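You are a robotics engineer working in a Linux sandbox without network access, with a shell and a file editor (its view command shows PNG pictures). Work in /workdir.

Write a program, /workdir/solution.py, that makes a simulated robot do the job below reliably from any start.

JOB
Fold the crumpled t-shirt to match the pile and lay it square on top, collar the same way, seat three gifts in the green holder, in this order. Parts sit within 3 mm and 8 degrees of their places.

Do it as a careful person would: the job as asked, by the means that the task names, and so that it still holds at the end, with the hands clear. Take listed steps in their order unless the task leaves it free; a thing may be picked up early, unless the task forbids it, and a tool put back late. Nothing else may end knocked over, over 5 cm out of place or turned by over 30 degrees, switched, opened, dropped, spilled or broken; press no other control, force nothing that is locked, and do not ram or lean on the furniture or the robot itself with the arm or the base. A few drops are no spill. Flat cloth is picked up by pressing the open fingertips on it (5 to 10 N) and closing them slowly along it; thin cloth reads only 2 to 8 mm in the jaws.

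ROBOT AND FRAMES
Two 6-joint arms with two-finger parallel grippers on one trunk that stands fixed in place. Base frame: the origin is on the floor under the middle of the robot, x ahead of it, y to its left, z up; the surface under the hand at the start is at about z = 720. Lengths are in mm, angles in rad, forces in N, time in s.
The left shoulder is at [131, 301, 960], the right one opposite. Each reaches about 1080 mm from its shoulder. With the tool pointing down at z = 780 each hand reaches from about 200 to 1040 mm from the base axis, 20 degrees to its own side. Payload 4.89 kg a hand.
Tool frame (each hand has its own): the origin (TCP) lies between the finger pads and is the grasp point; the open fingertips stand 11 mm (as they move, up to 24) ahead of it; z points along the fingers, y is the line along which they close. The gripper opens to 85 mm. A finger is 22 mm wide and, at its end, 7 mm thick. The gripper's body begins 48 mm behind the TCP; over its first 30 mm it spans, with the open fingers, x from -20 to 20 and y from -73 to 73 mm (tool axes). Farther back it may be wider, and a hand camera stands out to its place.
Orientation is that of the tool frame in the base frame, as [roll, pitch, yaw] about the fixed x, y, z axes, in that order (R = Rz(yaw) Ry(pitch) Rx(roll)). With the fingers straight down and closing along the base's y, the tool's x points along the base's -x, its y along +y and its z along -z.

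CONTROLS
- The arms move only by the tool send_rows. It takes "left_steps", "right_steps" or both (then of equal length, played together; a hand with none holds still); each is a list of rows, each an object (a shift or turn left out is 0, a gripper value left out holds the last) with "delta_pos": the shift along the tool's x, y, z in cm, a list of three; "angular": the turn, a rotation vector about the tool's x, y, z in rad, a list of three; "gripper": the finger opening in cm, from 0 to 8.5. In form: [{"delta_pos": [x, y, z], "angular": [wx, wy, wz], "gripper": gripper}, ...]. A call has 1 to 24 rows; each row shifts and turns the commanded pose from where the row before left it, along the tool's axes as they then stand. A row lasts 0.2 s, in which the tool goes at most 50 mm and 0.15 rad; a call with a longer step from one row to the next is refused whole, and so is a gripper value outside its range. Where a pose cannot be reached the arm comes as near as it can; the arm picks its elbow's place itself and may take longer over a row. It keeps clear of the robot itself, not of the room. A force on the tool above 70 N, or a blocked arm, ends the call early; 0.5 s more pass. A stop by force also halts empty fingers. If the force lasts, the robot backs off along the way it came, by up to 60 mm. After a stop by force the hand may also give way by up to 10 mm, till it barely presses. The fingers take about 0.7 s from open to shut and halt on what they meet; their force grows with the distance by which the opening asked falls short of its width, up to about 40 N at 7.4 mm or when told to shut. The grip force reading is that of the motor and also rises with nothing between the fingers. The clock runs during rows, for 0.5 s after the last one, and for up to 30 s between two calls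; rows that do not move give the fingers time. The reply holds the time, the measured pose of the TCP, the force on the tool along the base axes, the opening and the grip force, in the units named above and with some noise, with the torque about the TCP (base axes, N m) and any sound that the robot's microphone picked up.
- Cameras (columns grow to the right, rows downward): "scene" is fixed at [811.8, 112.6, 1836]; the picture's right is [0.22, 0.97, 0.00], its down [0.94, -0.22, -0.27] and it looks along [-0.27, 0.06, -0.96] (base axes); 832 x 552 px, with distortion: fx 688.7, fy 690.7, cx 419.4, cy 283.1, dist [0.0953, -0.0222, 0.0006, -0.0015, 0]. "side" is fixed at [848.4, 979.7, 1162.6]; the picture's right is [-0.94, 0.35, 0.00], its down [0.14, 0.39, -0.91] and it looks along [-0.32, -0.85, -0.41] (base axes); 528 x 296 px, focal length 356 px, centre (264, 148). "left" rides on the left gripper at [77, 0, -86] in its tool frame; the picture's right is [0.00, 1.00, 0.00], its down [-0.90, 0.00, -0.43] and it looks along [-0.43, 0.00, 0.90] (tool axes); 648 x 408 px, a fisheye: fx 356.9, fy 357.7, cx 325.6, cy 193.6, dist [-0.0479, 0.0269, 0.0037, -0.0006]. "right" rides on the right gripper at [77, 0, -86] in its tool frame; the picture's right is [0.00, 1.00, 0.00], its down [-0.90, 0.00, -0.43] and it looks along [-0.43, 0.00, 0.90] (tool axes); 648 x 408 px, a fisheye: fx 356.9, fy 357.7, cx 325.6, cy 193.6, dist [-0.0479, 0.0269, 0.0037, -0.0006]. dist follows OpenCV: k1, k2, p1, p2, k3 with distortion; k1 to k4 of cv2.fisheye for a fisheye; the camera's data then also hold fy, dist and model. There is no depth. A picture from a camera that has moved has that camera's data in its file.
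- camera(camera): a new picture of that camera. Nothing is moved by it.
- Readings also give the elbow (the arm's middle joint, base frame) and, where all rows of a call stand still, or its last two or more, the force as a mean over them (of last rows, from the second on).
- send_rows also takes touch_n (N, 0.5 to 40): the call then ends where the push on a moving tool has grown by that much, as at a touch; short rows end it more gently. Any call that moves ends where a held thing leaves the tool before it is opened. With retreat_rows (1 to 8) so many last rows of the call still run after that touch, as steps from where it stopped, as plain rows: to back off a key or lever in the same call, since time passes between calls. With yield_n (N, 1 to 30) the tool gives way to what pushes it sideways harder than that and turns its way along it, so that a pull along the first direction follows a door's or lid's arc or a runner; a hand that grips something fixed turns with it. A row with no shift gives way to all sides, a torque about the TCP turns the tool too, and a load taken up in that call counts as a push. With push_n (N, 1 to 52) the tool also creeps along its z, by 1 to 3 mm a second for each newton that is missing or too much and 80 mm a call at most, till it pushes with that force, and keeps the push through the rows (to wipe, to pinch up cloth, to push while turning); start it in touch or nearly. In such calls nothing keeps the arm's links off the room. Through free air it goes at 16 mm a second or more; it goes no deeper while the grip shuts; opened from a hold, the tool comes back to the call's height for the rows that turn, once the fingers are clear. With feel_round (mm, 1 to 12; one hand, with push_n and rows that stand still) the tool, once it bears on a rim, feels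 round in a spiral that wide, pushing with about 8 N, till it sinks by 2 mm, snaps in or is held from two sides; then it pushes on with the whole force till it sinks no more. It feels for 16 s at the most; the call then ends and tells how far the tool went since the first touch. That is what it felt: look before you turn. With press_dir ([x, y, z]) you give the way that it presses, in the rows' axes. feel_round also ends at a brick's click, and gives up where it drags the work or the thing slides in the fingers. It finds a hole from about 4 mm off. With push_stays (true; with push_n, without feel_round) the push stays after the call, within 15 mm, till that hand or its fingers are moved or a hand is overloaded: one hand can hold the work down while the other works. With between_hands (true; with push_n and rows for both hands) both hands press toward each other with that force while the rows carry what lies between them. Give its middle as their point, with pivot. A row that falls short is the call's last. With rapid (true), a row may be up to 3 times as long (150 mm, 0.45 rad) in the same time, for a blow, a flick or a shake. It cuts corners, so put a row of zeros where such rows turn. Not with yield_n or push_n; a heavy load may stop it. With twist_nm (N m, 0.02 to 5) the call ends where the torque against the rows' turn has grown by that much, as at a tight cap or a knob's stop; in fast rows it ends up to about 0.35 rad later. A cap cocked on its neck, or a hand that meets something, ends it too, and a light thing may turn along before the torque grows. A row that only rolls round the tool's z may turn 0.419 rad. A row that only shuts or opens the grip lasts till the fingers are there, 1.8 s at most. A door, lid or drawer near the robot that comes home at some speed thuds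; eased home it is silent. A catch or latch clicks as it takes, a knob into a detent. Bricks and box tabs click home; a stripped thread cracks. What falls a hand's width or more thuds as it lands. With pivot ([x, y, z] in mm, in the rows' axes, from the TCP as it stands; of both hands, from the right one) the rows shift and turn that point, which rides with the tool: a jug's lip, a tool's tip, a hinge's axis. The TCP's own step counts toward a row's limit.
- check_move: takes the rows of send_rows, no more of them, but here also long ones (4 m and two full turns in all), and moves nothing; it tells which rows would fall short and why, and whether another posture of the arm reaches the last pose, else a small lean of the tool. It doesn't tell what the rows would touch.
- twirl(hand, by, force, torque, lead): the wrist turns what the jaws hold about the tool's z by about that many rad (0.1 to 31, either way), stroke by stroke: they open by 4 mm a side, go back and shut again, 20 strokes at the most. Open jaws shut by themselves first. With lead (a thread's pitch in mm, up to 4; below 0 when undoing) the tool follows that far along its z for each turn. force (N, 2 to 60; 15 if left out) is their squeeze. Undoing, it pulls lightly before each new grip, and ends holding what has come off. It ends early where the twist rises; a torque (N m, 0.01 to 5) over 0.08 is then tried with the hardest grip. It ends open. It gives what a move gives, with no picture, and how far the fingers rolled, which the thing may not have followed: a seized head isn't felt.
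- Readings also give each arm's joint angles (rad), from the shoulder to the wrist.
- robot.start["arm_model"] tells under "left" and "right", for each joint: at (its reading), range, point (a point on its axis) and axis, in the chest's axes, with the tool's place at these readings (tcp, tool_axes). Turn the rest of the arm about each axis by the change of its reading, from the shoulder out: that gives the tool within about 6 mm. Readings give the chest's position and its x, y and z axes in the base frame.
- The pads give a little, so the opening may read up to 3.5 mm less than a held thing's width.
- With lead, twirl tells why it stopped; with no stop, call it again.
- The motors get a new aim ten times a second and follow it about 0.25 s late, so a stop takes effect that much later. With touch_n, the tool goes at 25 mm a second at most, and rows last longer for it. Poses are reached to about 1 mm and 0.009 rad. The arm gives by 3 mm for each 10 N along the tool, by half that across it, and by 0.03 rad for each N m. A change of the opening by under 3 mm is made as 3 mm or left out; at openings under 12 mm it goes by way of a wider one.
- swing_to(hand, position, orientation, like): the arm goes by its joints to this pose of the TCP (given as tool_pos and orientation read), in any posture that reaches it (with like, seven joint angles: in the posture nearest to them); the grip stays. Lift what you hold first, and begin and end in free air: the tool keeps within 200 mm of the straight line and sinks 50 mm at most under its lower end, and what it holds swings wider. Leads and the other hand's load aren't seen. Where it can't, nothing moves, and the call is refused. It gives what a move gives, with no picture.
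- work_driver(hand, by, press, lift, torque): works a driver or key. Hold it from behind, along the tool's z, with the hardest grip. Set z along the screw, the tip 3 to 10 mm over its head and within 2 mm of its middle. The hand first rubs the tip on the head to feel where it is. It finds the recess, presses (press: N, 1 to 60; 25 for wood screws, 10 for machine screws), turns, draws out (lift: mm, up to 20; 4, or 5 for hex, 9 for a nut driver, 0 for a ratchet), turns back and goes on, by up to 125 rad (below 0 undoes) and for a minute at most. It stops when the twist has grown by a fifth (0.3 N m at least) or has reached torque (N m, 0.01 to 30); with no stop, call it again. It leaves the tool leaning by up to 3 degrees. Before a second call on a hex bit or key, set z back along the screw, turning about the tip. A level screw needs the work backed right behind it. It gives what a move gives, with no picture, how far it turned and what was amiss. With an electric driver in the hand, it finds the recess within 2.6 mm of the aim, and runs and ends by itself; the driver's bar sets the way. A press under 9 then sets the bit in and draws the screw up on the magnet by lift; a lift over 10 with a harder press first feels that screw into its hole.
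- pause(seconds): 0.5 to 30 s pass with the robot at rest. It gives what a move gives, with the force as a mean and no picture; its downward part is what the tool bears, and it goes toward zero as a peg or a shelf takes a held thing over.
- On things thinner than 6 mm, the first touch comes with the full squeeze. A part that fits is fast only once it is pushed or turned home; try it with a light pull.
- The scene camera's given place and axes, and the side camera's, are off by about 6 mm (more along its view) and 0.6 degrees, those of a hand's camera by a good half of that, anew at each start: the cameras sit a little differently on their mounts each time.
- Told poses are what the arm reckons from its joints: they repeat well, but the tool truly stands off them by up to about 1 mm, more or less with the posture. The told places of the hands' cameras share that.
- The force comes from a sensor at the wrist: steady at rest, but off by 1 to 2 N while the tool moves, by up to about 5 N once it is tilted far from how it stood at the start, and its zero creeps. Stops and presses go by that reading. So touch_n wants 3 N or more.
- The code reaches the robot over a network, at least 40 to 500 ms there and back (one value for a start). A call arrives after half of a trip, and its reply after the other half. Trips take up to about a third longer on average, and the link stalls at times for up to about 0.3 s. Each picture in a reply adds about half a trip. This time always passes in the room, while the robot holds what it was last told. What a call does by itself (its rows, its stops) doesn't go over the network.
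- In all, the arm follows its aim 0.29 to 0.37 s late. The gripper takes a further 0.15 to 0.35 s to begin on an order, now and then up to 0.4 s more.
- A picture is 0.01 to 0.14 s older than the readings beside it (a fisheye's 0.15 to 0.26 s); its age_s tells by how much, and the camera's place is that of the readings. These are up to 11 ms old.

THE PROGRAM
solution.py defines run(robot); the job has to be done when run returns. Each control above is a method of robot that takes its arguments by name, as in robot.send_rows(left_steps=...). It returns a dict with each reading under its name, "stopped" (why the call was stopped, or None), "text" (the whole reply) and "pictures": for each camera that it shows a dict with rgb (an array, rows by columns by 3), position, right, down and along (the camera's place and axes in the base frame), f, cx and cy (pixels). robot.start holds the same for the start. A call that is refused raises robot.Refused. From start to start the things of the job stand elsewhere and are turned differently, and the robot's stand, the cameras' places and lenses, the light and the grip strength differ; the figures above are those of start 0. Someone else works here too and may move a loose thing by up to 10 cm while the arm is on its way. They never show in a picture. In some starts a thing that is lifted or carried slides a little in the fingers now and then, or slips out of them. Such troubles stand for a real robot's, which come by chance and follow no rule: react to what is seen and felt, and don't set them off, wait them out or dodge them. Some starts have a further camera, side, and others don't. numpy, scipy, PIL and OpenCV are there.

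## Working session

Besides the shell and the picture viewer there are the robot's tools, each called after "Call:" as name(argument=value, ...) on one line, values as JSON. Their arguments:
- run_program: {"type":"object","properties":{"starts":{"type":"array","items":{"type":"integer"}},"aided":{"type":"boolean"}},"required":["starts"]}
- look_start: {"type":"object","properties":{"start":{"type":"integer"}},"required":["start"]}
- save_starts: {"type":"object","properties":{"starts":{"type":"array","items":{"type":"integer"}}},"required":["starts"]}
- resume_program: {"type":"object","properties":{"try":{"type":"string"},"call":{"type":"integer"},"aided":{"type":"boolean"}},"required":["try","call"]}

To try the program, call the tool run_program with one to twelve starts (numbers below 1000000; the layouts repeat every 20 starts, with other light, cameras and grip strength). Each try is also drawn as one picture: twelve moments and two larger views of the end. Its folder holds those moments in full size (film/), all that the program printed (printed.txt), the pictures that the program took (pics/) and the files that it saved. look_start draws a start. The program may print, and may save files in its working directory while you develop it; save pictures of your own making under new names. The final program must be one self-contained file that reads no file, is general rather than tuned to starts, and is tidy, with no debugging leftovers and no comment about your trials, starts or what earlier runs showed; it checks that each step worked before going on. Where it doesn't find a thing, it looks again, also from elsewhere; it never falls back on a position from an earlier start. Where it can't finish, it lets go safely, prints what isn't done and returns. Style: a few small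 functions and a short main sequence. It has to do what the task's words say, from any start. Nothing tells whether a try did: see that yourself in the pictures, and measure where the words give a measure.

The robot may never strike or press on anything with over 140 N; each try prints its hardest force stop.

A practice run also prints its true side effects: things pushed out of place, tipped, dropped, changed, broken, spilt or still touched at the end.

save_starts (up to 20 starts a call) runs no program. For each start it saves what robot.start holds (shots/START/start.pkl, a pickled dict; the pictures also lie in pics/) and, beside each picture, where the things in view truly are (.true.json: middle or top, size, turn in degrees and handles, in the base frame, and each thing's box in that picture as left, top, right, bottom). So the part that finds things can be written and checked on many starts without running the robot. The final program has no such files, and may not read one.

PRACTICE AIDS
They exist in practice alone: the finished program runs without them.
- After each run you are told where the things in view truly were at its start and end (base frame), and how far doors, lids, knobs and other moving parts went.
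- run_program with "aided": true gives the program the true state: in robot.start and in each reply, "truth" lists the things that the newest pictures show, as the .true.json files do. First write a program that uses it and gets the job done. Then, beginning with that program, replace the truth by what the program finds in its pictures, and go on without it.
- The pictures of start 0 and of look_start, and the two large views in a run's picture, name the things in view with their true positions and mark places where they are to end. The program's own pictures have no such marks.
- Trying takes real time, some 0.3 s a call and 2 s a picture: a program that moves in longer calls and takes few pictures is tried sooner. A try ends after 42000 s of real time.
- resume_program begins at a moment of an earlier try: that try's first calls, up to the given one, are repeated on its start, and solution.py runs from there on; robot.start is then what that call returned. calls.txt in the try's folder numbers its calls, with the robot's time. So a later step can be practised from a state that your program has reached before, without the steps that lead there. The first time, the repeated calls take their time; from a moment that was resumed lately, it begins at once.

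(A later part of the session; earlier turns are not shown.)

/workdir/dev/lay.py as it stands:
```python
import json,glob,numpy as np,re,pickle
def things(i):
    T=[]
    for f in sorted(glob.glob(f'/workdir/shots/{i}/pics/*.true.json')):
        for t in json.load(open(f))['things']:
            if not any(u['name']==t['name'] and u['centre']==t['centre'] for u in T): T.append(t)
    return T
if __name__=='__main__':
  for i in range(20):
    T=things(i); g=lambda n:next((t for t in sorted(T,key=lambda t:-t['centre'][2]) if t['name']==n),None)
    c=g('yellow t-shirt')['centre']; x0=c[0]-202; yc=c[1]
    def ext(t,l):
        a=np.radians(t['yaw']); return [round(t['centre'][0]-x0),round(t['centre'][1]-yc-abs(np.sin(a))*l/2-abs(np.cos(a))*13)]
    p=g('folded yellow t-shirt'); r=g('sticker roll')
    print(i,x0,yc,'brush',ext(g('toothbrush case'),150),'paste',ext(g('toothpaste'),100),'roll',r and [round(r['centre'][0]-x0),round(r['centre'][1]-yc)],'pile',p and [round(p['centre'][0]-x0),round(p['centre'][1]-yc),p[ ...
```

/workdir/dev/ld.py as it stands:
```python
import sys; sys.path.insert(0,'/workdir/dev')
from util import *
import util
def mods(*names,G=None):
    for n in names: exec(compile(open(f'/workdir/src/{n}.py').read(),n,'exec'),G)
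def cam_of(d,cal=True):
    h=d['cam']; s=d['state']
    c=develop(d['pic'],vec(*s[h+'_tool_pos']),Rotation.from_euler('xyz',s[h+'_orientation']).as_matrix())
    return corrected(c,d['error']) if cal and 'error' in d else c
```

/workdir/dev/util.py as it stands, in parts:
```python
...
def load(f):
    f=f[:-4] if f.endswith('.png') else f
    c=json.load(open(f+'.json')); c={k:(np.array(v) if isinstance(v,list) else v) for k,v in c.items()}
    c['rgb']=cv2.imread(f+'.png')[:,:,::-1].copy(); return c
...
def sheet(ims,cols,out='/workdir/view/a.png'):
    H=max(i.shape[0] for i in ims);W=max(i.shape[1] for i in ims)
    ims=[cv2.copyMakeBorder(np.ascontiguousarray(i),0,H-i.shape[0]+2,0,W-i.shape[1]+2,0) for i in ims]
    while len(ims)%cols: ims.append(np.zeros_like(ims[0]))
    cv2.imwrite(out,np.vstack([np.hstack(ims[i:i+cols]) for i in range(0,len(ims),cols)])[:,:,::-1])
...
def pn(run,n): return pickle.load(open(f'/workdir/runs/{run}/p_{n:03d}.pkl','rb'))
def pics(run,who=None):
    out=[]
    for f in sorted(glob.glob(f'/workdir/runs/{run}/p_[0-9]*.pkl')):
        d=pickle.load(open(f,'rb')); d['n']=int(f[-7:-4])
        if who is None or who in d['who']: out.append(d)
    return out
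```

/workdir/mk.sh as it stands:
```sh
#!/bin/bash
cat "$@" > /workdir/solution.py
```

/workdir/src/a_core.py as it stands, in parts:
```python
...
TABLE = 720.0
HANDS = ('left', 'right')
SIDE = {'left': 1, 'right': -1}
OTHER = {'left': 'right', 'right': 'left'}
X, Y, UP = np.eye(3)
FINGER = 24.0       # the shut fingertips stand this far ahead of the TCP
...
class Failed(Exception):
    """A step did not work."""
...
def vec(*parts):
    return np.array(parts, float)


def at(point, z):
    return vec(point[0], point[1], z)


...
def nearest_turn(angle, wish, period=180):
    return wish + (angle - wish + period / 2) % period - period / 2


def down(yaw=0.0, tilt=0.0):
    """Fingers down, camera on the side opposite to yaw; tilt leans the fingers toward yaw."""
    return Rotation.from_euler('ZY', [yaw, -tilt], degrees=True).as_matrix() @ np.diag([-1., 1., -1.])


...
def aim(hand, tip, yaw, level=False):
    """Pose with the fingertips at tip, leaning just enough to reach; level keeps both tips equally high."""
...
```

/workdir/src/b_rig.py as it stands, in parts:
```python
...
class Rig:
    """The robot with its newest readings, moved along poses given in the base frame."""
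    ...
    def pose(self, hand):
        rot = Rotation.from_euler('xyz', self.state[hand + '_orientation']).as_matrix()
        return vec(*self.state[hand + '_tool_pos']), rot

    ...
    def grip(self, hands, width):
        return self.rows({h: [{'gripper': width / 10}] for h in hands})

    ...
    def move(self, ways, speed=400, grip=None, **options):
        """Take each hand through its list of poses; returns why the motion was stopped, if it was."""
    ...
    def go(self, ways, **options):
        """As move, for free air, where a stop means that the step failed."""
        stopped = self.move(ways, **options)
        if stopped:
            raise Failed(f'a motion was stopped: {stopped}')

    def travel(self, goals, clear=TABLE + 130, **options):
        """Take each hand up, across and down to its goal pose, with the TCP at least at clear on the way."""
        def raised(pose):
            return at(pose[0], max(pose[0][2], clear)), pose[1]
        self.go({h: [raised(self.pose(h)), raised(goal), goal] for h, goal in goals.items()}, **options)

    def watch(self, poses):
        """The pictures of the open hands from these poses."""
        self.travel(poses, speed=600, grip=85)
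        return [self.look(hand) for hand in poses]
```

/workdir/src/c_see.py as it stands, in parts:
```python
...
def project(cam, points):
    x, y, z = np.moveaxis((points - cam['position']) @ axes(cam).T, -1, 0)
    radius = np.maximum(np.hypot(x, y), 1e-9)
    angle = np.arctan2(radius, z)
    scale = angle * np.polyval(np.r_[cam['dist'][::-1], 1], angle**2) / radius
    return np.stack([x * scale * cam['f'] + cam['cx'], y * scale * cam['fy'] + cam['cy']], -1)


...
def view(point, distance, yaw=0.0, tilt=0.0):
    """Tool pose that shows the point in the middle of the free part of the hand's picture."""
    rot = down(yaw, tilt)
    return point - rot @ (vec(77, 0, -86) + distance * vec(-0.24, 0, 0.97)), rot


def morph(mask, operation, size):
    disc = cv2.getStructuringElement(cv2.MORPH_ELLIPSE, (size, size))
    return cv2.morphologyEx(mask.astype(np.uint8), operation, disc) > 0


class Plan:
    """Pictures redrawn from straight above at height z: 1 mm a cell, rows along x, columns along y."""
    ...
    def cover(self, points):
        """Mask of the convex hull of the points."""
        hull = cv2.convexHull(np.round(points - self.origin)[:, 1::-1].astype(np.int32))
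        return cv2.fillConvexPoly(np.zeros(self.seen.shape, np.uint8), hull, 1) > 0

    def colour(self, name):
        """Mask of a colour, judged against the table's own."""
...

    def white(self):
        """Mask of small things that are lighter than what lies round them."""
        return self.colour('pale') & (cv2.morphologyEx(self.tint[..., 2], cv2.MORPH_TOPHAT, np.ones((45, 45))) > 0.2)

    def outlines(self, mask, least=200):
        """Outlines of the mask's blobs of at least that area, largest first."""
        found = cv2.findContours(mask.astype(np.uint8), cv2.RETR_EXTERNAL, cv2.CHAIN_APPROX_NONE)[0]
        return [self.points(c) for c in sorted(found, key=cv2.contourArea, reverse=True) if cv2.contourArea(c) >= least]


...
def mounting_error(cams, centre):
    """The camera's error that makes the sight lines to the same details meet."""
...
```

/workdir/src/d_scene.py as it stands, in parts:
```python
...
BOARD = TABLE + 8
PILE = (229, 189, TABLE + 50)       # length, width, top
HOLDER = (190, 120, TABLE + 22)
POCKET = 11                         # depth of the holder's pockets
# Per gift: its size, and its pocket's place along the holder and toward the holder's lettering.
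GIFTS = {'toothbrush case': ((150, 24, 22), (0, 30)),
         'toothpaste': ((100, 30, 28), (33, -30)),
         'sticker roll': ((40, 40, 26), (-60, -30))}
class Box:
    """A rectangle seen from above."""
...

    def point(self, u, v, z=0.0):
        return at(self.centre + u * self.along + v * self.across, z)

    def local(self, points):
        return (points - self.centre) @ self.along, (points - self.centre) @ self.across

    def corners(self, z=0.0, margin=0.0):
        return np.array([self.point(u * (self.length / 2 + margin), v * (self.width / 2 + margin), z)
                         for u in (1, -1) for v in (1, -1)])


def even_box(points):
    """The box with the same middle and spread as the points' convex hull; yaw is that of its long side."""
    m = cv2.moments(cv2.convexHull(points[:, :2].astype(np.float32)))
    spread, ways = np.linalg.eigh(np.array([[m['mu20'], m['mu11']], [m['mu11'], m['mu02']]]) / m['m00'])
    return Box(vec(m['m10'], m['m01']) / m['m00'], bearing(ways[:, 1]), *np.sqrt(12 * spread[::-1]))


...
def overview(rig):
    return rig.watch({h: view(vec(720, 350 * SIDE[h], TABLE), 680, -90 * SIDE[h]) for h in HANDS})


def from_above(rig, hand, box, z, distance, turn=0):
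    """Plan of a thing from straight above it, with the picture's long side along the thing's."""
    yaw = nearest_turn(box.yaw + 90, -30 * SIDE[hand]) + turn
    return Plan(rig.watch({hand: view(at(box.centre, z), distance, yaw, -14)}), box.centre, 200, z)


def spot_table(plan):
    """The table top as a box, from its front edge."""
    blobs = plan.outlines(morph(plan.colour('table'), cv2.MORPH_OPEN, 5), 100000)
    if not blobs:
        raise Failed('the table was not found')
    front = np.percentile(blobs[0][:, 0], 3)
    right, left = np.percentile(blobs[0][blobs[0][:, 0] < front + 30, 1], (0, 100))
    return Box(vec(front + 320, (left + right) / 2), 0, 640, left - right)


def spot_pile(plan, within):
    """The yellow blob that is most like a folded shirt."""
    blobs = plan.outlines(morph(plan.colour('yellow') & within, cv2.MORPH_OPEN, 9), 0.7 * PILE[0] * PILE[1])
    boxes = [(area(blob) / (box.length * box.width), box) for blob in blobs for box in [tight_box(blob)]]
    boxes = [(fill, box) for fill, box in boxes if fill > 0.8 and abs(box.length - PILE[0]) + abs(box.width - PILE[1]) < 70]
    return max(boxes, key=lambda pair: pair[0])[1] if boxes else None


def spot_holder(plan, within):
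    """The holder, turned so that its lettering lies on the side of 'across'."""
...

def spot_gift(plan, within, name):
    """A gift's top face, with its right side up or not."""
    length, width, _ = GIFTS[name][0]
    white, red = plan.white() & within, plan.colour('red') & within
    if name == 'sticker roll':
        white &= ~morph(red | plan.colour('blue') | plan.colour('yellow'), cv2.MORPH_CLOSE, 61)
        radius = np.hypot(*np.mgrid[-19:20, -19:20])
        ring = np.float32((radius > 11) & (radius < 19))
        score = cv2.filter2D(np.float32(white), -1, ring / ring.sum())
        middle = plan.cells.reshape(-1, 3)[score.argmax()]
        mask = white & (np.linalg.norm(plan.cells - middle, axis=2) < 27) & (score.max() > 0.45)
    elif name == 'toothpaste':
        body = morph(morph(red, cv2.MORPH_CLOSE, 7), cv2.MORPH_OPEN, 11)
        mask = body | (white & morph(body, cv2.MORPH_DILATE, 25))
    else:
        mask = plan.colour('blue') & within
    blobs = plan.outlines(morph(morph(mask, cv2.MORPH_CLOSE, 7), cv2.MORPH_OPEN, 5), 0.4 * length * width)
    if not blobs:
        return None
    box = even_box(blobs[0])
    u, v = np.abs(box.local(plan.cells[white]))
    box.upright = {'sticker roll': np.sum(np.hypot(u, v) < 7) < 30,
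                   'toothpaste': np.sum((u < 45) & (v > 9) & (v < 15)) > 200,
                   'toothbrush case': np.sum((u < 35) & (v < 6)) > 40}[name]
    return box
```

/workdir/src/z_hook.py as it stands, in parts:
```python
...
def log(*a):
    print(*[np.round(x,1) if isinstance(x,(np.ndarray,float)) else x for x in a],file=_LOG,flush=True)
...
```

View /workdir/view/a.png

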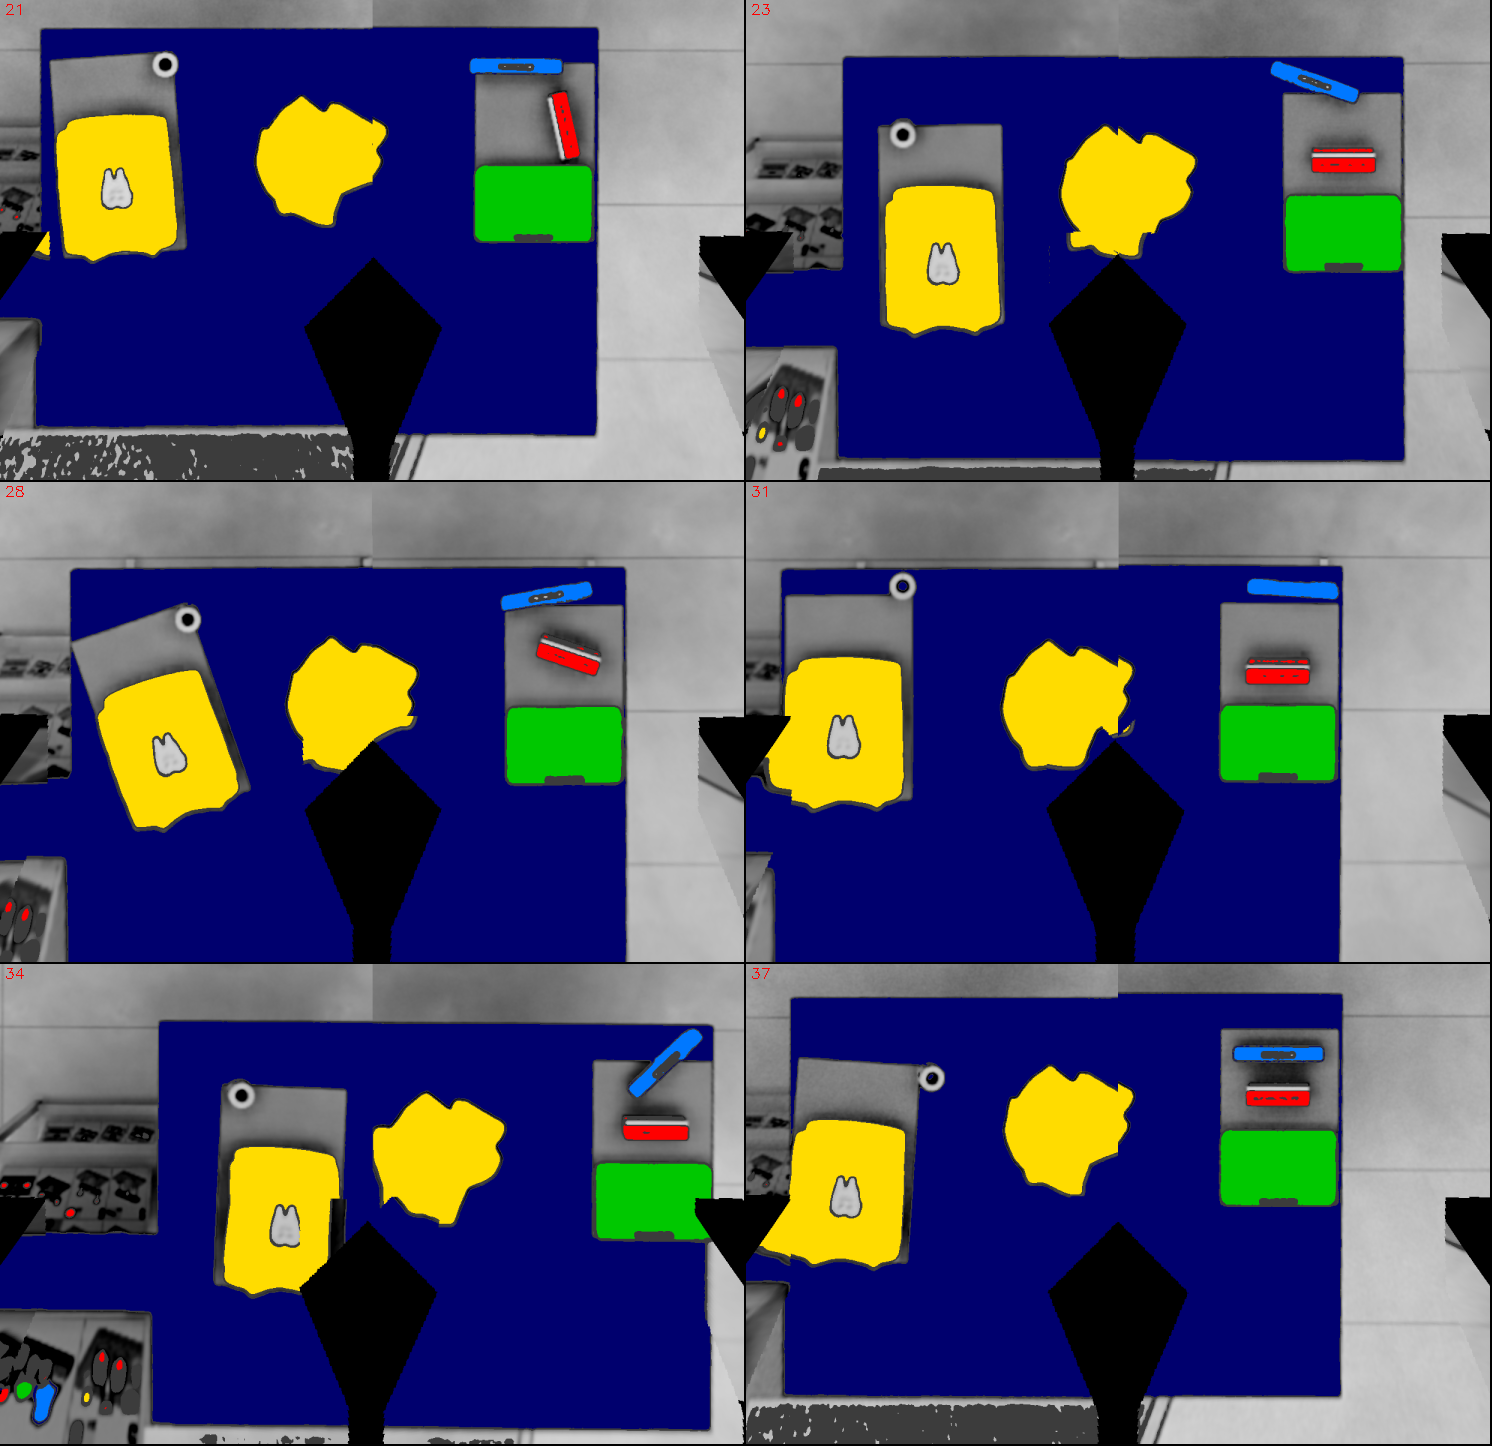

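```bash
cd /workdir && python3 - <<'E'
s=open('src/d_scene.py').read()
s=s.replace('''    right, left = np.percentile(blobs[0][blobs[0][:, 0] < front + 30, 1], (0, 100))
''','''    right, left = blobs[0][blobs[0][:, 0] < front + 60, 1].min(), blobs[0][:, 1].max()
''')
a=s.index('def spot_gift')
s=s[:a]+'''def spot_gift(plan, within, name):
    """A gift's top face, whether that is its proper top, and the height of what it lies on."""
    length, width, _ = GIFTS[name][0]
    white, red, blue = plan.white() & within, plan.colour('red') & within, plan.colour('blue') & within
    if name == 'sticker roll':
        white &= ~morph(red | blue | plan.colour('yellow'), cv2.MORPH_CLOSE, 61)
        radius = np.hypot(*np.mgrid[-19:20, -19:20])
        ring = np.float32((radius > 11) & (radius < 19))
        score = cv2.filter2D(np.float32(white), -1, ring / ring.sum())
        middle = plan.cells.reshape(-1, 3)[score.argmax()]
        mask = white & (np.linalg.norm(plan.cells - middle, axis=2) < 27) & (score.max() > 0.45)
    elif name == 'toothpaste':
        body = morph(morph(red, cv2.MORPH_CLOSE, 7), cv2.MORPH_OPEN, 11)
        mask = body | (white & morph(body, cv2.MORPH_DILATE, 25))
    else:
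        mask = blue
    blobs = plan.outlines(morph(morph(mask, cv2.MORPH_CLOSE, 7), cv2.MORPH_OPEN, 5), 0.4 * length * width)
    if not blobs:
        return None
    box = even_box(blobs[0])
    u, v = np.abs(box.local(plan.cells))
    box.upright = {'sticker roll': (~white)[np.hypot(u, v) < 7].mean() > 0.8 and box.width > 30,
                   'toothpaste': white[(u < 45) & (v > 9) & (v < 14)].mean() > 0.3,
                   'toothbrush case': (~blue)[(u < 35) & (v < 6)].mean() > 0.1}[name]
    around = (u < length / 2 + 6) & (v < width / 2 + 6) & ((u > length / 2 + 3) | (v > width / 2 + 3))
    box.foot = TABLE if plan.colour('pale')[around].mean() < 0.05 else BOARD
    return box


class Bench:
    """The table with its pile and holder, and the free lane between them."""

    def __init__(self, rig):
        self.rig = rig
        self.cams = overview(rig)
        self.table = spot_table(Plan(self.cams, vec(750, 0), 620, TABLE))
        self.front = self.table.point(-self.table.length / 2, 0)[0]
        self.pile, self.holder = self.search('pile', spot_pile), self.search('holder', spot_holder)
        self.calibrate('left', self.holder.point(0, -60, HOLDER[2]))
        self.calibrate('right', at(self.pile.centre, PILE[2]))
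        self.measure_pile()
        self.mid = (self.pile.corners(margin=10)[:, 1].max() + self.holder.corners()[:, 1].min()) / 2

    def within(self, plan):
        return plan.cover(self.table.corners(margin=25))

    def search(self, name, spot, *args):
        """Finds a thing in the newest overview, else in a fresh one, else from nearer views all over the table."""
        spots = [self.table.point(u, v, TABLE) for u in (-200, 100) for v in (300, 0, -300)]
        for look in [None, overview] + spots:
            if look is overview:
                self.cams = overview(self.rig)
            cams = self.cams if look is None or look is overview else self.rig.watch(self.alone(view(look, 450)))
            plan = Plan(cams, self.table.centre, 520, TABLE + 28)
            found = spot(plan, self.within(plan), *args)
            if found:
                return found
        raise Failed(f'the {name} was not found')

    def alone(self, pose):
        """The pose for the nearer hand, once the other has made room."""
        hand = 'left' if pose[0][1] > self.table.centre[1] else 'right'
        self.park(OTHER[hand])
        return {hand: pose}

    def park(self, *hands):
        self.rig.travel({h: (vec(self.front, 480 * SIDE[h], 1080), down(-30 * SIDE[h])) for h in hands}, speed=600)

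    def calibrate(self, hand, centre):
        side = SIDE[hand]
        cams = [self.rig.watch({hand: view(centre, distance, yaw * side, tilt)})[0]
                for distance, yaw, tilt in ((220, -90, 0), (300, 0, -20), (250, 80, 20), (300, 0, 25), (480, 0, 0))]
        self.rig.error[hand] = mounting_error(cams, centre)

    def measure_pile(self):
        plan = from_above(self.rig, 'right', self.pile, PILE[2] - 8, 420)
        self.pile = spot_pile(plan, self.within(plan)) or self.search('pile', spot_pile)
'''
open('src/d_scene.py','w').write(s)
E
cat > src/e_gifts.py <<'E'


# ---------------------------------------------------------------- the gifts

BITE = 9        # the fingertips hold a gift this far above its bottom


def measure(bench, hand, name, box):
    """A close look at a gift that was last seen as box; None if it is not there."""
    for _ in range(3):
        plan = from_above(bench.rig, hand, box, TABLE + 4 + GIFTS[name][0][2], 240)
        last, box = box, spot_gift(plan, bench.within(plan), name)
        if box and name == 'sticker roll' and box.upright:
            box = box.turned(last.yaw)
        if not box or np.linalg.norm(box.centre - last.centre) < 10:
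            return box
    return None


def find_gift(bench, name):
    """The gift and the hand on its side."""
    for _ in range(3):
        rough = bench.search(name, spot_gift, name)
        hand = 'left' if rough.centre[1] > bench.mid - 120 else 'right'
        bench.park(OTHER[hand])
        box = measure(bench, hand, name, rough.turned(0) if name == 'sticker roll' else rough)
        if box:
            return hand, box
        bench.cams = overview(bench.rig)
    raise Failed(f'the {name} was not found')


def jaw_pose(hand, box, z):
    return aim(hand, at(box.centre, z), nearest_turn(box.yaw, -40 * SIDE[hand]), level=True)


def let_go(rig, hand, name):
    rig.grip([hand], GIFTS[name][0][1] + 14)
    pos, rot = rig.pose(hand)
    rig.go({hand: [(pos - 25 * rot[:, 2], rot), (pos - 25 * rot[:, 2] + 40 * UP, rot)]}, speed=150)


def take(rig, hand, name, box):
    _, width, height = GIFTS[name][0]
    width = width if box.upright else min(box.width, height)
    rig.travel({hand: jaw_pose(hand, box, BOARD + height + 10)}, speed=600, grip=width + 16)
    if rig.move({hand: [jaw_pose(hand, box, box.foot + BITE)]}, speed=30, touch_n=6):
        raise Failed(f'the fingers met something beside the {name}')
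    rig.grip([hand], width - 5)
    if not width - 4.2 < rig.width(hand) < width + 3:
        raise Failed(f'the {name} was not gripped')


def lower(rig, hand, box, floor, rim):
    """Lowers the held gift at box from above rim to floor; returns how far it stayed above floor."""
    rig.travel({hand: jaw_pose(hand, box, rim + BITE + 10)}, clear=TABLE + 95, speed=250)
    rig.move({hand: [jaw_pose(hand, box, floor + BITE)]}, speed=15, touch_n=4)
    return rig.tip(hand)[2] - floor - BITE


def free_spot(bench, name, wish, lane=0):
    """The free flat place nearest to wish that is at least lane mm off the middle of the lane, on wish's side."""
    plan = Plan(bench.cams, bench.table.centre, 480, TABLE)
    inside = plan.cover(bench.table.corners(margin=-10)) & (plan.cells[..., 0] < 1050)
    inside &= (plan.cells[..., 1] - bench.mid) * np.sign(wish[1] - bench.mid) > lane - 1000 * (lane == 0)
    room = np.maximum(*[cv2.distanceTransform(np.uint8(mask & inside), cv2.DIST_L2, 5)
                        for mask in (plan.colour('table'), plan.colour('pale') & ~plan.white())])
    spots = plan.cells[room > min(GIFTS[name][0][0] / 2 + 15, room.max() - 1)]
    return Box(spots[np.linalg.norm(spots - at(wish, TABLE), axis=1).argmin()], 90, 0, 0)


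def set_down(bench, hand, name, spot):
    lower(bench.rig, hand, spot, TABLE - 3, BOARD)
    let_go(bench.rig, hand, name)


def tip_over(bench, hand, name, spot):
    """Lets the held gift go close above the table, rolled so far that it comes to rest on its next face."""
    rig = bench.rig
    rot = Rotation.from_rotvec(np.radians(-53) * spot.along).as_matrix() @ jaw_pose(hand, spot, TABLE)[1]
    tip = at(spot.centre, TABLE + 0.4 * rig.width(hand) + 12)
    rig.travel({hand: (tip + 25 * UP - FINGER * rot[:, 2], rot)}, speed=250)
    rig.move({hand: [(tip - FINGER * rot[:, 2], rot)]}, speed=25, touch_n=4)
    let_go(rig, hand, name)


def clear_lane(bench):
    """Moves the gifts out of the way of the shirt."""
    for name in GIFTS:
        box = bench.search(name, spot_gift, name)
        if np.abs(box.corners()[:, 1] - bench.mid).min() < LANE:
            hand, box = find_gift(bench, name)
            spot = free_spot(bench, name, box.centre, LANE)
            take(bench.rig, hand, name, box)
            set_down(bench, hand, name, spot)
            bench.cams = overview(bench.rig)


def find_pocket(bench, name):
    """The gift's pocket, from two opposite looks at the holder."""
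    for _ in range(3):
        plans = [from_above(bench.rig, 'left', bench.holder, HOLDER[2], 290, turn) for turn in (0, 90, -90)]
        boxes = [spot_holder(plan, bench.within(plan)) for plan in plans]
        log('holder',[(np.round(b.centre-SPY.truth['gift holder']['centre'],1)[:2].tolist(),round(b.yaw,2),round(b.length,1),round(b.width,1)) for b in boxes if b])
        if all(boxes) and np.linalg.norm(boxes[0].centre - bench.holder.centre) < 20:
            bench.holder = boxes[0]
            return Box(bench.holder.point(GIFTS[name][1][0], GIFTS[name][1][1]), bench.holder.yaw, 0, 0)
        bench.cams = overview(bench.rig)
        bench.holder = bench.search('holder', spot_holder)
    raise Failed('the holder was not found')


def seat(bench, name):
    """Brings a gift into its pocket; one that is out of reach, on its side or will not go in is first laid in the lane."""
    rig = bench.rig
    for _ in range(8):
        try:
            bench.cams = overview(rig)
            pocket = find_pocket(bench, name)
            hand, box = find_gift(bench, name)
            t=SPY.truth[name]; log('gift',name,np.round(box.centre-t['centre'],1)[:2].tolist(),round(nearest_turn(box.yaw-t['yaw'],0),1),round(box.length,1),round(box.width,1),box.upright,box.foot,'| true',t['centre'],t['yaw'],t['tilt'],'| pocket',np.round(pocket.centre,1))
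            if box.upright and np.linalg.norm(box.centre - pocket.centre) < 3.5:
                return
            spot = free_spot(bench, name, vec(bench.front + 170, bench.mid + 20, 0))
            take(rig, hand, name, box)
            if not box.upright:
                tip_over(bench, hand, name, spot)
            elif hand == 'left' and lower(rig, hand, pocket, HOLDER[2] - BITE + 1, HOLDER[2]) < 4:
                let_go(rig, hand, name)
            else:
                set_down(bench, hand, name, spot)
        except Failed:
            back_off(bench)
    raise Failed(f'the {name} is not in its pocket')


def back_off(bench):
    rig = bench.rig
    rig.grip(HANDS, 60)
    bench.park(*HANDS)
E
python3 - <<'E'
s=open('/workdir/src/d_scene.py').read()
s=s.replace('''    def point(self, u''','''    def turned(self, yaw):
        box = Box(self.centre, yaw, self.length, self.width)
        box.upright, box.foot = self.upright, self.foot
        return box

    def point(self, u''')
s=s.replace("POCKET = 11                         # depth of the holder's pockets\n","LANE = 265                          # the shirt needs this much room on each side of the lane's middle\n")
open('/workdir/src/d_scene.py','w').write(s)
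E
cat > src/x_gifts.py <<'E'


def run(robot):
    rig = Rig(robot)
    bench = Bench(rig)
    t=SPY.truth['folded yellow t-shirt']
    log('cal',{h:np.round(np.r_[e[:3],np.degrees(e[3:])],2).tolist() for h,e in rig.error.items()},'mid',bench.mid,'front',bench.front)
    log('pile',np.round(bench.pile.centre-t['centre'],1)[:2],round(bench.pile.yaw-t['yaw']-90,1),bench.pile.length,bench.pile.width,'| true',t['centre'],t['yaw']+90)
    clear_lane(bench)
    bench.mid_free=True
    for name in GIFTS:
        try: seat(bench, name)
        except Failed as e: print(e)
    bench.park(*HANDS)
E
./mk.sh src/a_core.py src/b_rig.py src/c_see.py src/d_scene.py src/e_gifts.py src/x_gifts.py src/z_hook.py; cat > /tmp/v.py <<'E'
exec(open('/workdir/dev/ld.py').read()); mods('a_core','b_rig','c_see','d_scene',G=globals())
def F(b,t=None): 
    if b is None: return 'None'
    if t is None: return f'({b.centre[0]:.0f},{b.centre[1]:.0f} {b.yaw:.0f} {b.length:.0f}x{b.width:.0f})'
    return f"({b.centre[0]-t['centre'][0]:.1f},{b.centre[1]-t['centre'][1]:.1f} {nearest_turn(b.yaw-t['yaw'],0,90):.0f} {b.length:.0f}x{b.width:.0f} {int(getattr(b,'upright',1))} {getattr(b,'foot',0)})"
for st in (21,23,25,27,36):
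    T=pickle.load(open(f'/workdir/runs/007_start{st}/truth.pkl','rb')); o=[]
    for n,k in zip(GIFTS,(14,18,7)):
        p=Plan([cam_of(pn(f'007_start{st}',k))],vec(*T[n]['centre']),200,T[n]['foot_top_z'][1]); o.append(F(spot_gift(p,p.seen,n),T[n]))
    print(st,*o)
E
python3 /tmp/v.py
```

```text
21 (-6.1,-1.3 1 146x26 1 728.0) (-1.1,9.0 -1 121x47 0 728.0) (-84.6,83.4 -10 42x40 0 728.0)
23 (-5.7,2.7 0 139x23 1 728.0) (1.6,0.4 0 120x43 1 728.0) (-5.1,-7.2 -18 41x38 1 728.0)
25 (-5.2,1.2 -1 137x23 1 728.0) (4.1,-2.7 -0 119x42 1 728.0) (-10.1,1.3 -31 41x35 1 728.0)
27 (-5.7,-0.2 1 142x25 1 728.0) (2.6,-0.2 -0 120x43 1 728.0) (-5.5,0.6 22 40x36 1 728.0)
36 (-2.9,-7.0 -0 139x22 1 728.0) (-1.9,-3.0 5 111x43 1 728.0) (-96.8,-147.4 43 43x38 0 728.0)
```

```bash
cd /workdir && cat > /tmp/v.py <<'E'
exec(open('/workdir/dev/ld.py').read()); mods('a_core','b_rig','c_see','d_scene',G=globals())
ims=[]
for st in (21,25,36):
    T=pickle.load(open(f'/workdir/runs/007_start{st}/truth.pkl','rb')); o=[]
    for n,k in zip(GIFTS,(14,18,7)):
        c=cam_of(pn(f'007_start{st}',k)); z=T[n]['foot_top_z'][1]
        p=Plan([c],vec(*T[n]['centre']),120,z)
        uv=project(c,p.cells).astype(np.float32); ims.append(cv2.remap(c['rgb'],uv,None,1))
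        im=np.zeros(p.tint.shape,np.uint8); im[p.colour('pale')]=70; im[p.white()]=255; im[p.colour('red')]=(255,0,0); im[p.colour('blue')]=(0,100,255); ims.append(im)
sheet(ims,6)
E
python3 /tmp/v.py
```

```text
(no output)
```

View /workdir/view/a.png

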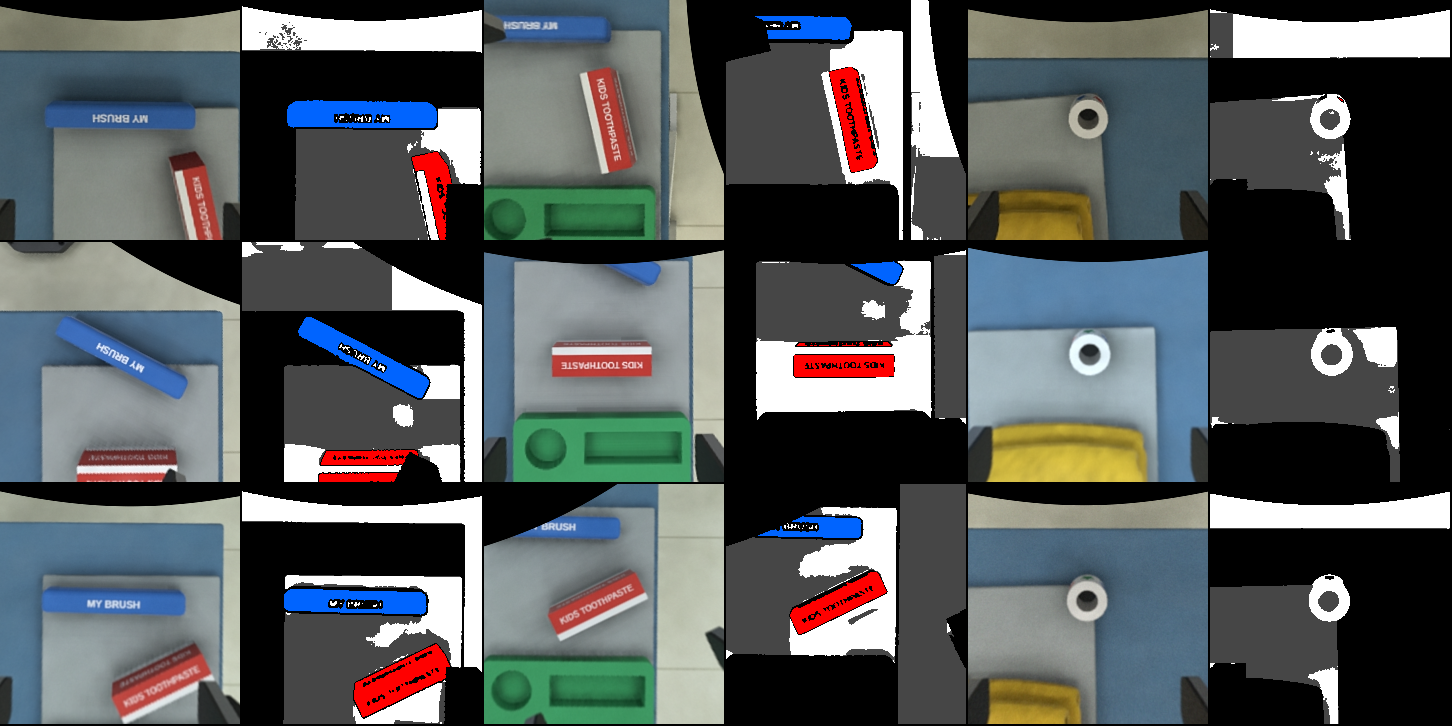

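```bash
cd /workdir && python3 - <<'E'
s=open('src/c_see.py').read()
a=s.index('    def white(self)'); b=s.index('    def outlines(self')
s=s[:a]+s[b:]
open('src/c_see.py','w').write(s)
s=open('src/d_scene.py').read()
a=s.index('def spot_gift'); b=s.index('class Bench')
s=s[:a]+'''def roll_mask(plan, within):
    """The small white thing that stands out most from what lies round it."""
    light = np.where(plan.colour('pale'), np.maximum(plan.tint[..., 2], 0.3), 0.3).astype(np.float32)
    radius = np.hypot(*np.mgrid[-29:30, -29:30])
    inner, outer = [cv2.filter2D(light, -1, np.float32(ring / ring.sum()))
                    for ring in ((radius > 11) & (radius < 18), (radius > 24) & (radius < 29))]
    coloured = morph(plan.colour('red') | plan.colour('blue') | plan.colour('yellow'), cv2.MORPH_DILATE, 13)
    score = (inner - outer) * (within & ~morph(coloured, cv2.MORPH_CLOSE, 51))
    best = np.unravel_index(score.argmax(), score.shape)
    near = np.linalg.norm(plan.cells - plan.cells[best], axis=2) < 25
    return near & (light > inner[best] - 0.4 * score[best]) & (score[best] > 0.12)


def spot_gift(plan, within, name):
    """A gift's top face, whether that is its proper top, and the height of what it lies on."""
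    length, width, _ = GIFTS[name][0]
    colour = {'toothbrush case': 'blue', 'toothpaste': 'red'}.get(name)
    mask = plan.colour(colour) & within if colour else roll_mask(plan, within)
    blobs = plan.outlines(morph(morph(mask, cv2.MORPH_CLOSE, 5), cv2.MORPH_OPEN, 5), 0.35 * length * width)
    if not blobs:
        return None
    box = even_box(blobs[0])
    u, v = box.local(plan.cells)
    if name == 'toothpaste':
        # Its top is red but for a white stripe along one side.
        stripes = [plan.tint[..., 2][(np.abs(u) < 40) & (np.abs(side * v - box.width / 2 - 4) < 2)].mean() for side in (1, -1)]
        upright = box.width < width - 4.5
        box = Box(box.point(0, upright * np.sign(stripes[0] - stripes[1]) * 4), box.yaw, box.length, box.width)
    elif name == 'toothbrush case':
        upright = (~mask)[(np.abs(u) < 35) & (np.abs(v) < 6)].mean() > 0.1
    else:
        upright = (~mask)[np.hypot(u, v) < 7].mean() > 0.8 and box.width > 32
    gap = np.maximum(np.abs(u) - length / 2, np.abs(v) - width / 2)
    box.upright, box.foot = upright, TABLE if plan.colour('pale')[np.abs(gap - 9) < 2].mean() < 0.05 else BOARD
    return box


'''+s[b:]
open('src/d_scene.py','w').write(s)
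s=open('src/e_gifts.py').read()
s=s.replace("for mask in (plan.colour('table'), plan.colour('pale') & ~plan.white())])","for mask in (plan.colour('table'), plan.colour('pale') & ~morph(roll_mask(plan, inside), cv2.MORPH_DILATE, 15))])")
open('src/e_gifts.py','w').write(s)
E
cat > /tmp/v.py <<'E'
exec(open('/workdir/dev/ld.py').read()); mods('a_core','b_rig','c_see','d_scene',G=globals())
import time
def F(b,t=None): 
    if b is None: return 'None'
    if t is None: return f'({b.centre[0]:.0f},{b.centre[1]:.0f} {b.yaw:.0f} {b.length:.0f}x{b.width:.0f})'
    return f"({b.centre[0]-t['centre'][0]:.1f},{b.centre[1]-t['centre'][1]:.1f} {nearest_turn(b.yaw-t['yaw'],0,90):.0f} {b.length:.0f}x{b.width:.0f} {int(getattr(b,'upright',1))} {getattr(b,'foot',0):.0f})"
for st in (21,23,25,27,36):
    T=pickle.load(open(f'/workdir/runs/007_start{st}/truth.pkl','rb')); o=[]
    for n,k in zip(GIFTS,(12,16,7)):
        p=Plan([cam_of(pn(f'007_start{st}',k))],vec(*T[n]['centre']),200,T[n]['foot_top_z'][1]); o.append(F(spot_gift(p,p.seen,n),T[n]))
    print(st,*o)
import lay
for st in (21,23,25,27,28,31,32,34,36,37,38,39):
    D=pics(f'007_start{st}')[:2]; T={t['name']:t for t in lay.things(st%20)}; T.update(D[1]['truth']); t=time.time()
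    p=Plan([cam_of(d) for d in D],vec(750,0,0),620,748); tb=spot_table(p); w=p.cover(tb.corners(margin=25))
    print(st,F(tb),F(spot_pile(p,w),T.get('folded yellow t-shirt')),F(spot_holder(p,w),T['gift holder']),*[F(spot_gift(p,w,n),T[n]) for n in GIFTS],round(time.time()-t,1))
E
python3 /tmp/v.py
```

```text
21 (0.1,1.7 0 147x23 1 728) (-2.4,-0.8 -1 104x23 1 728) (-1.2,-0.3 42 33x33 1 728)
23 (1.5,4.9 1 138x22 1 728) (0.3,2.7 1 101x23 1 728) (-3.0,-4.6 -32 34x33 1 728)
25 (-0.3,7.8 0 136x21 1 728) (-2.7,2.9 1 100x23 1 728) (-7.7,1.3 -5 34x34 1 728)
27 (-1.8,4.9 1 143x22 1 728) (-0.3,3.9 0 102x22 1 728) (-2.7,1.2 -17 34x34 1 728)
36 (-6.1,1.4 -0 140x20 1 728) (-5.8,-0.4 -1 99x22 1 728) (-3.2,-1.5 -13 34x34 1 728)
21 (746,-86 0 640x921) (-10.0,-2.0 0 232x187 1 0) (-8.1,-1.6 0 187x121 1 0) (-6.4,-2.8 1 145x23 1 728) (-2.7,-1.7 -1 105x23 1 728) (-3.0,-2.8 -5 34x33 1 728) 1.0
23 (794,8 0 640x927) (-10.8,-3.5 -0 239x184 1 0) (-9.9,2.1 0 186x121 1 0) (-6.0,0.3 1 140x25 1 728) (0.5,2.5 -0 100x21 1 728) (-1.4,-5.5 -8 34x33 1 728) 1.0
25 (741,102 0 640x915) (-14.2,7.4 -0 240x187 1 0) (-7.5,-7.6 1 184x120 1 0) (-3.4,-9.1 1 144x24 1 728) (0.6,-4.5 0 102x22 1 728) (-7.6,4.0 23 35x34 1 728) 1.0
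27 (841,-38 0 640x918) (-8.0,0.4 -1 242x188 1 0) (-9.5,-1.6 1 186x122 1 0) (-7.0,0.1 1 142x23 1 728) (1.4,-1.9 0 100x21 1 728) (-0.2,1.4 20 34x33 1 728) 0.9
28 (841,-39 0 640x918) (816,-342 20 235x187) (-11.3,-1.5 1 185x122 1 0) (-6.7,-0.5 0 142x25 1 728) (0.4,-3.0 0 100x22 1 728) (0.1,-1.2 -25 34x33 1 728) 0.9
31 (838,10 0 640x724) None (-14.5,-4.4 0 184x120 1 0) (-7.9,-2.4 -0 142x25 0 728) (-2.3,-5.1 -0 100x23 1 728) (-2.2,-6.9 -45 35x33 1 728) 0.9Traceback (most recent call last):
  File "/tmp/v.py", line 16, in <module>
    print(st,F(tb),F(spot_pile(p,w),T.get('folded yellow t-shirt')),F(spot_holder(p,w),T['gift holder']),*[F(spot_gift(p,w,n),T[n]) for n in GIFTS],round(time.time()-t,1))
                                                                                       ~^^^^^^^^^^^^^^^
KeyError: 'gift holder'
```

```bash
cd /workdir && python3 - <<'E'
s=open('src/d_scene.py').read()
a=s.index("    blobs = plan.outlines(morph(plan.colour('table')"); b=s.index("    return Box(vec(front + 320")
s=s[:a]+'''    x, y, _ = plan.cells[morph(plan.colour('table'), cv2.MORPH_OPEN, 7)].T
    if len(x) < 100000:
        raise Failed('the table was not found')
    front = np.percentile(x, 1) - 4
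    right, left = np.percentile(y[x < front + 25], 0.2), np.percentile(y, 99.8)
'''+s[b:]
s=s.replace("box.width > 32","box.width > 30")
open('src/d_scene.py','w').write(s)
E
sed -i "s/T\['gift holder'\]/T.get('gift holder')/; s/T\[n\]) for n in GIFTS/T.get(n)) for n in GIFTS/; s/in (21,23,25,27,36):/in ():/; s/in (21,23,25,27,28,31/in (25,31/" /tmp/v.py; python3 /tmp/v.py
./mk.sh src/a_core.py src/b_rig.py src/c_see.py src/d_scene.py src/e_gifts.py src/x_gifts.py src/z_hook.py; python3 -m pyflakes solution.py 2>/dev/null | head
```

```text
25 (748,100 0 640x908) (-14.2,7.4 -0 240x187 1 0) (-7.5,-7.6 1 184x120 1 0) (-3.4,-9.1 1 144x24 1 728) (0.6,-4.5 0 102x22 1 728) (-7.6,4.0 23 35x34 1 728) 1.0
31 (841,-94 0 640x919) (2.3,-19.5 2 245x206 1 0) (-14.5,-4.4 0 184x120 1 0) (-7.9,-2.4 -0 142x25 0 728) (-2.3,-5.1 -0 100x23 1 728) (-2.2,-6.9 -45 35x33 1 728) 0.9
32 (848,100 0 640x911) (-7.8,-6.4 3 239x185 1 0) (815,462 273 177x121) (1.7,-9.0 1 142x27 1 728) (7.7,-4.5 -0 101x21 1 728) (1.4,1.9 16 34x34 1 728) 0.9
34 (798,100 0 640x907) (-5.8,0.7 2 240x184 1 0) (-4.4,-8.9 3 181x121 1 0) (-1.3,-1.9 -1 138x27 1 728) (6.2,-3.0 -1 102x21 1 728) (-0.7,2.7 39 34x34 1 728) 1.0
36 (747,-93 0 640x908) (-13.4,-3.9 0 234x188 1 0) (-7.1,-8.5 -0 184x119 1 0) (-1.9,-7.3 -0 142x20 1 728) (-0.1,-8.0 -0 101x25 1 728) (-7.5,-3.6 20 34x34 1 728) 0.9
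37 (754,-86 0 640x905) (753,-458 -3 235x202) (-8.1,-3.6 0 185x119 1 0) (-3.1,-2.9 -0 141x20 1 728) (0.4,-4.2 -0 100x23 1 728) (3.9,4.2 10 33x32 1 728) 1.0
38 (842,56 0 640x919) (-3.6,0.5 -0 243x187 1 0) (-10.7,3.0 -1 185x122 1 0) (-7.8,2.7 -1 142x25 1 728) (1.0,4.7 -1 100x21 1 728) (2.4,1.5 -17 34x34 1 728) 0.9
39 (840,-86 0 640x921) (843,-361 11 241x188) (-8.6,1.2 1 186x122 1 0) (-6.3,2.2 1 139x25 1 728) (3.0,-0.4 0 101x20 1 728) (-2.4,-4.3 9 34x34 1 728) 0.9
```

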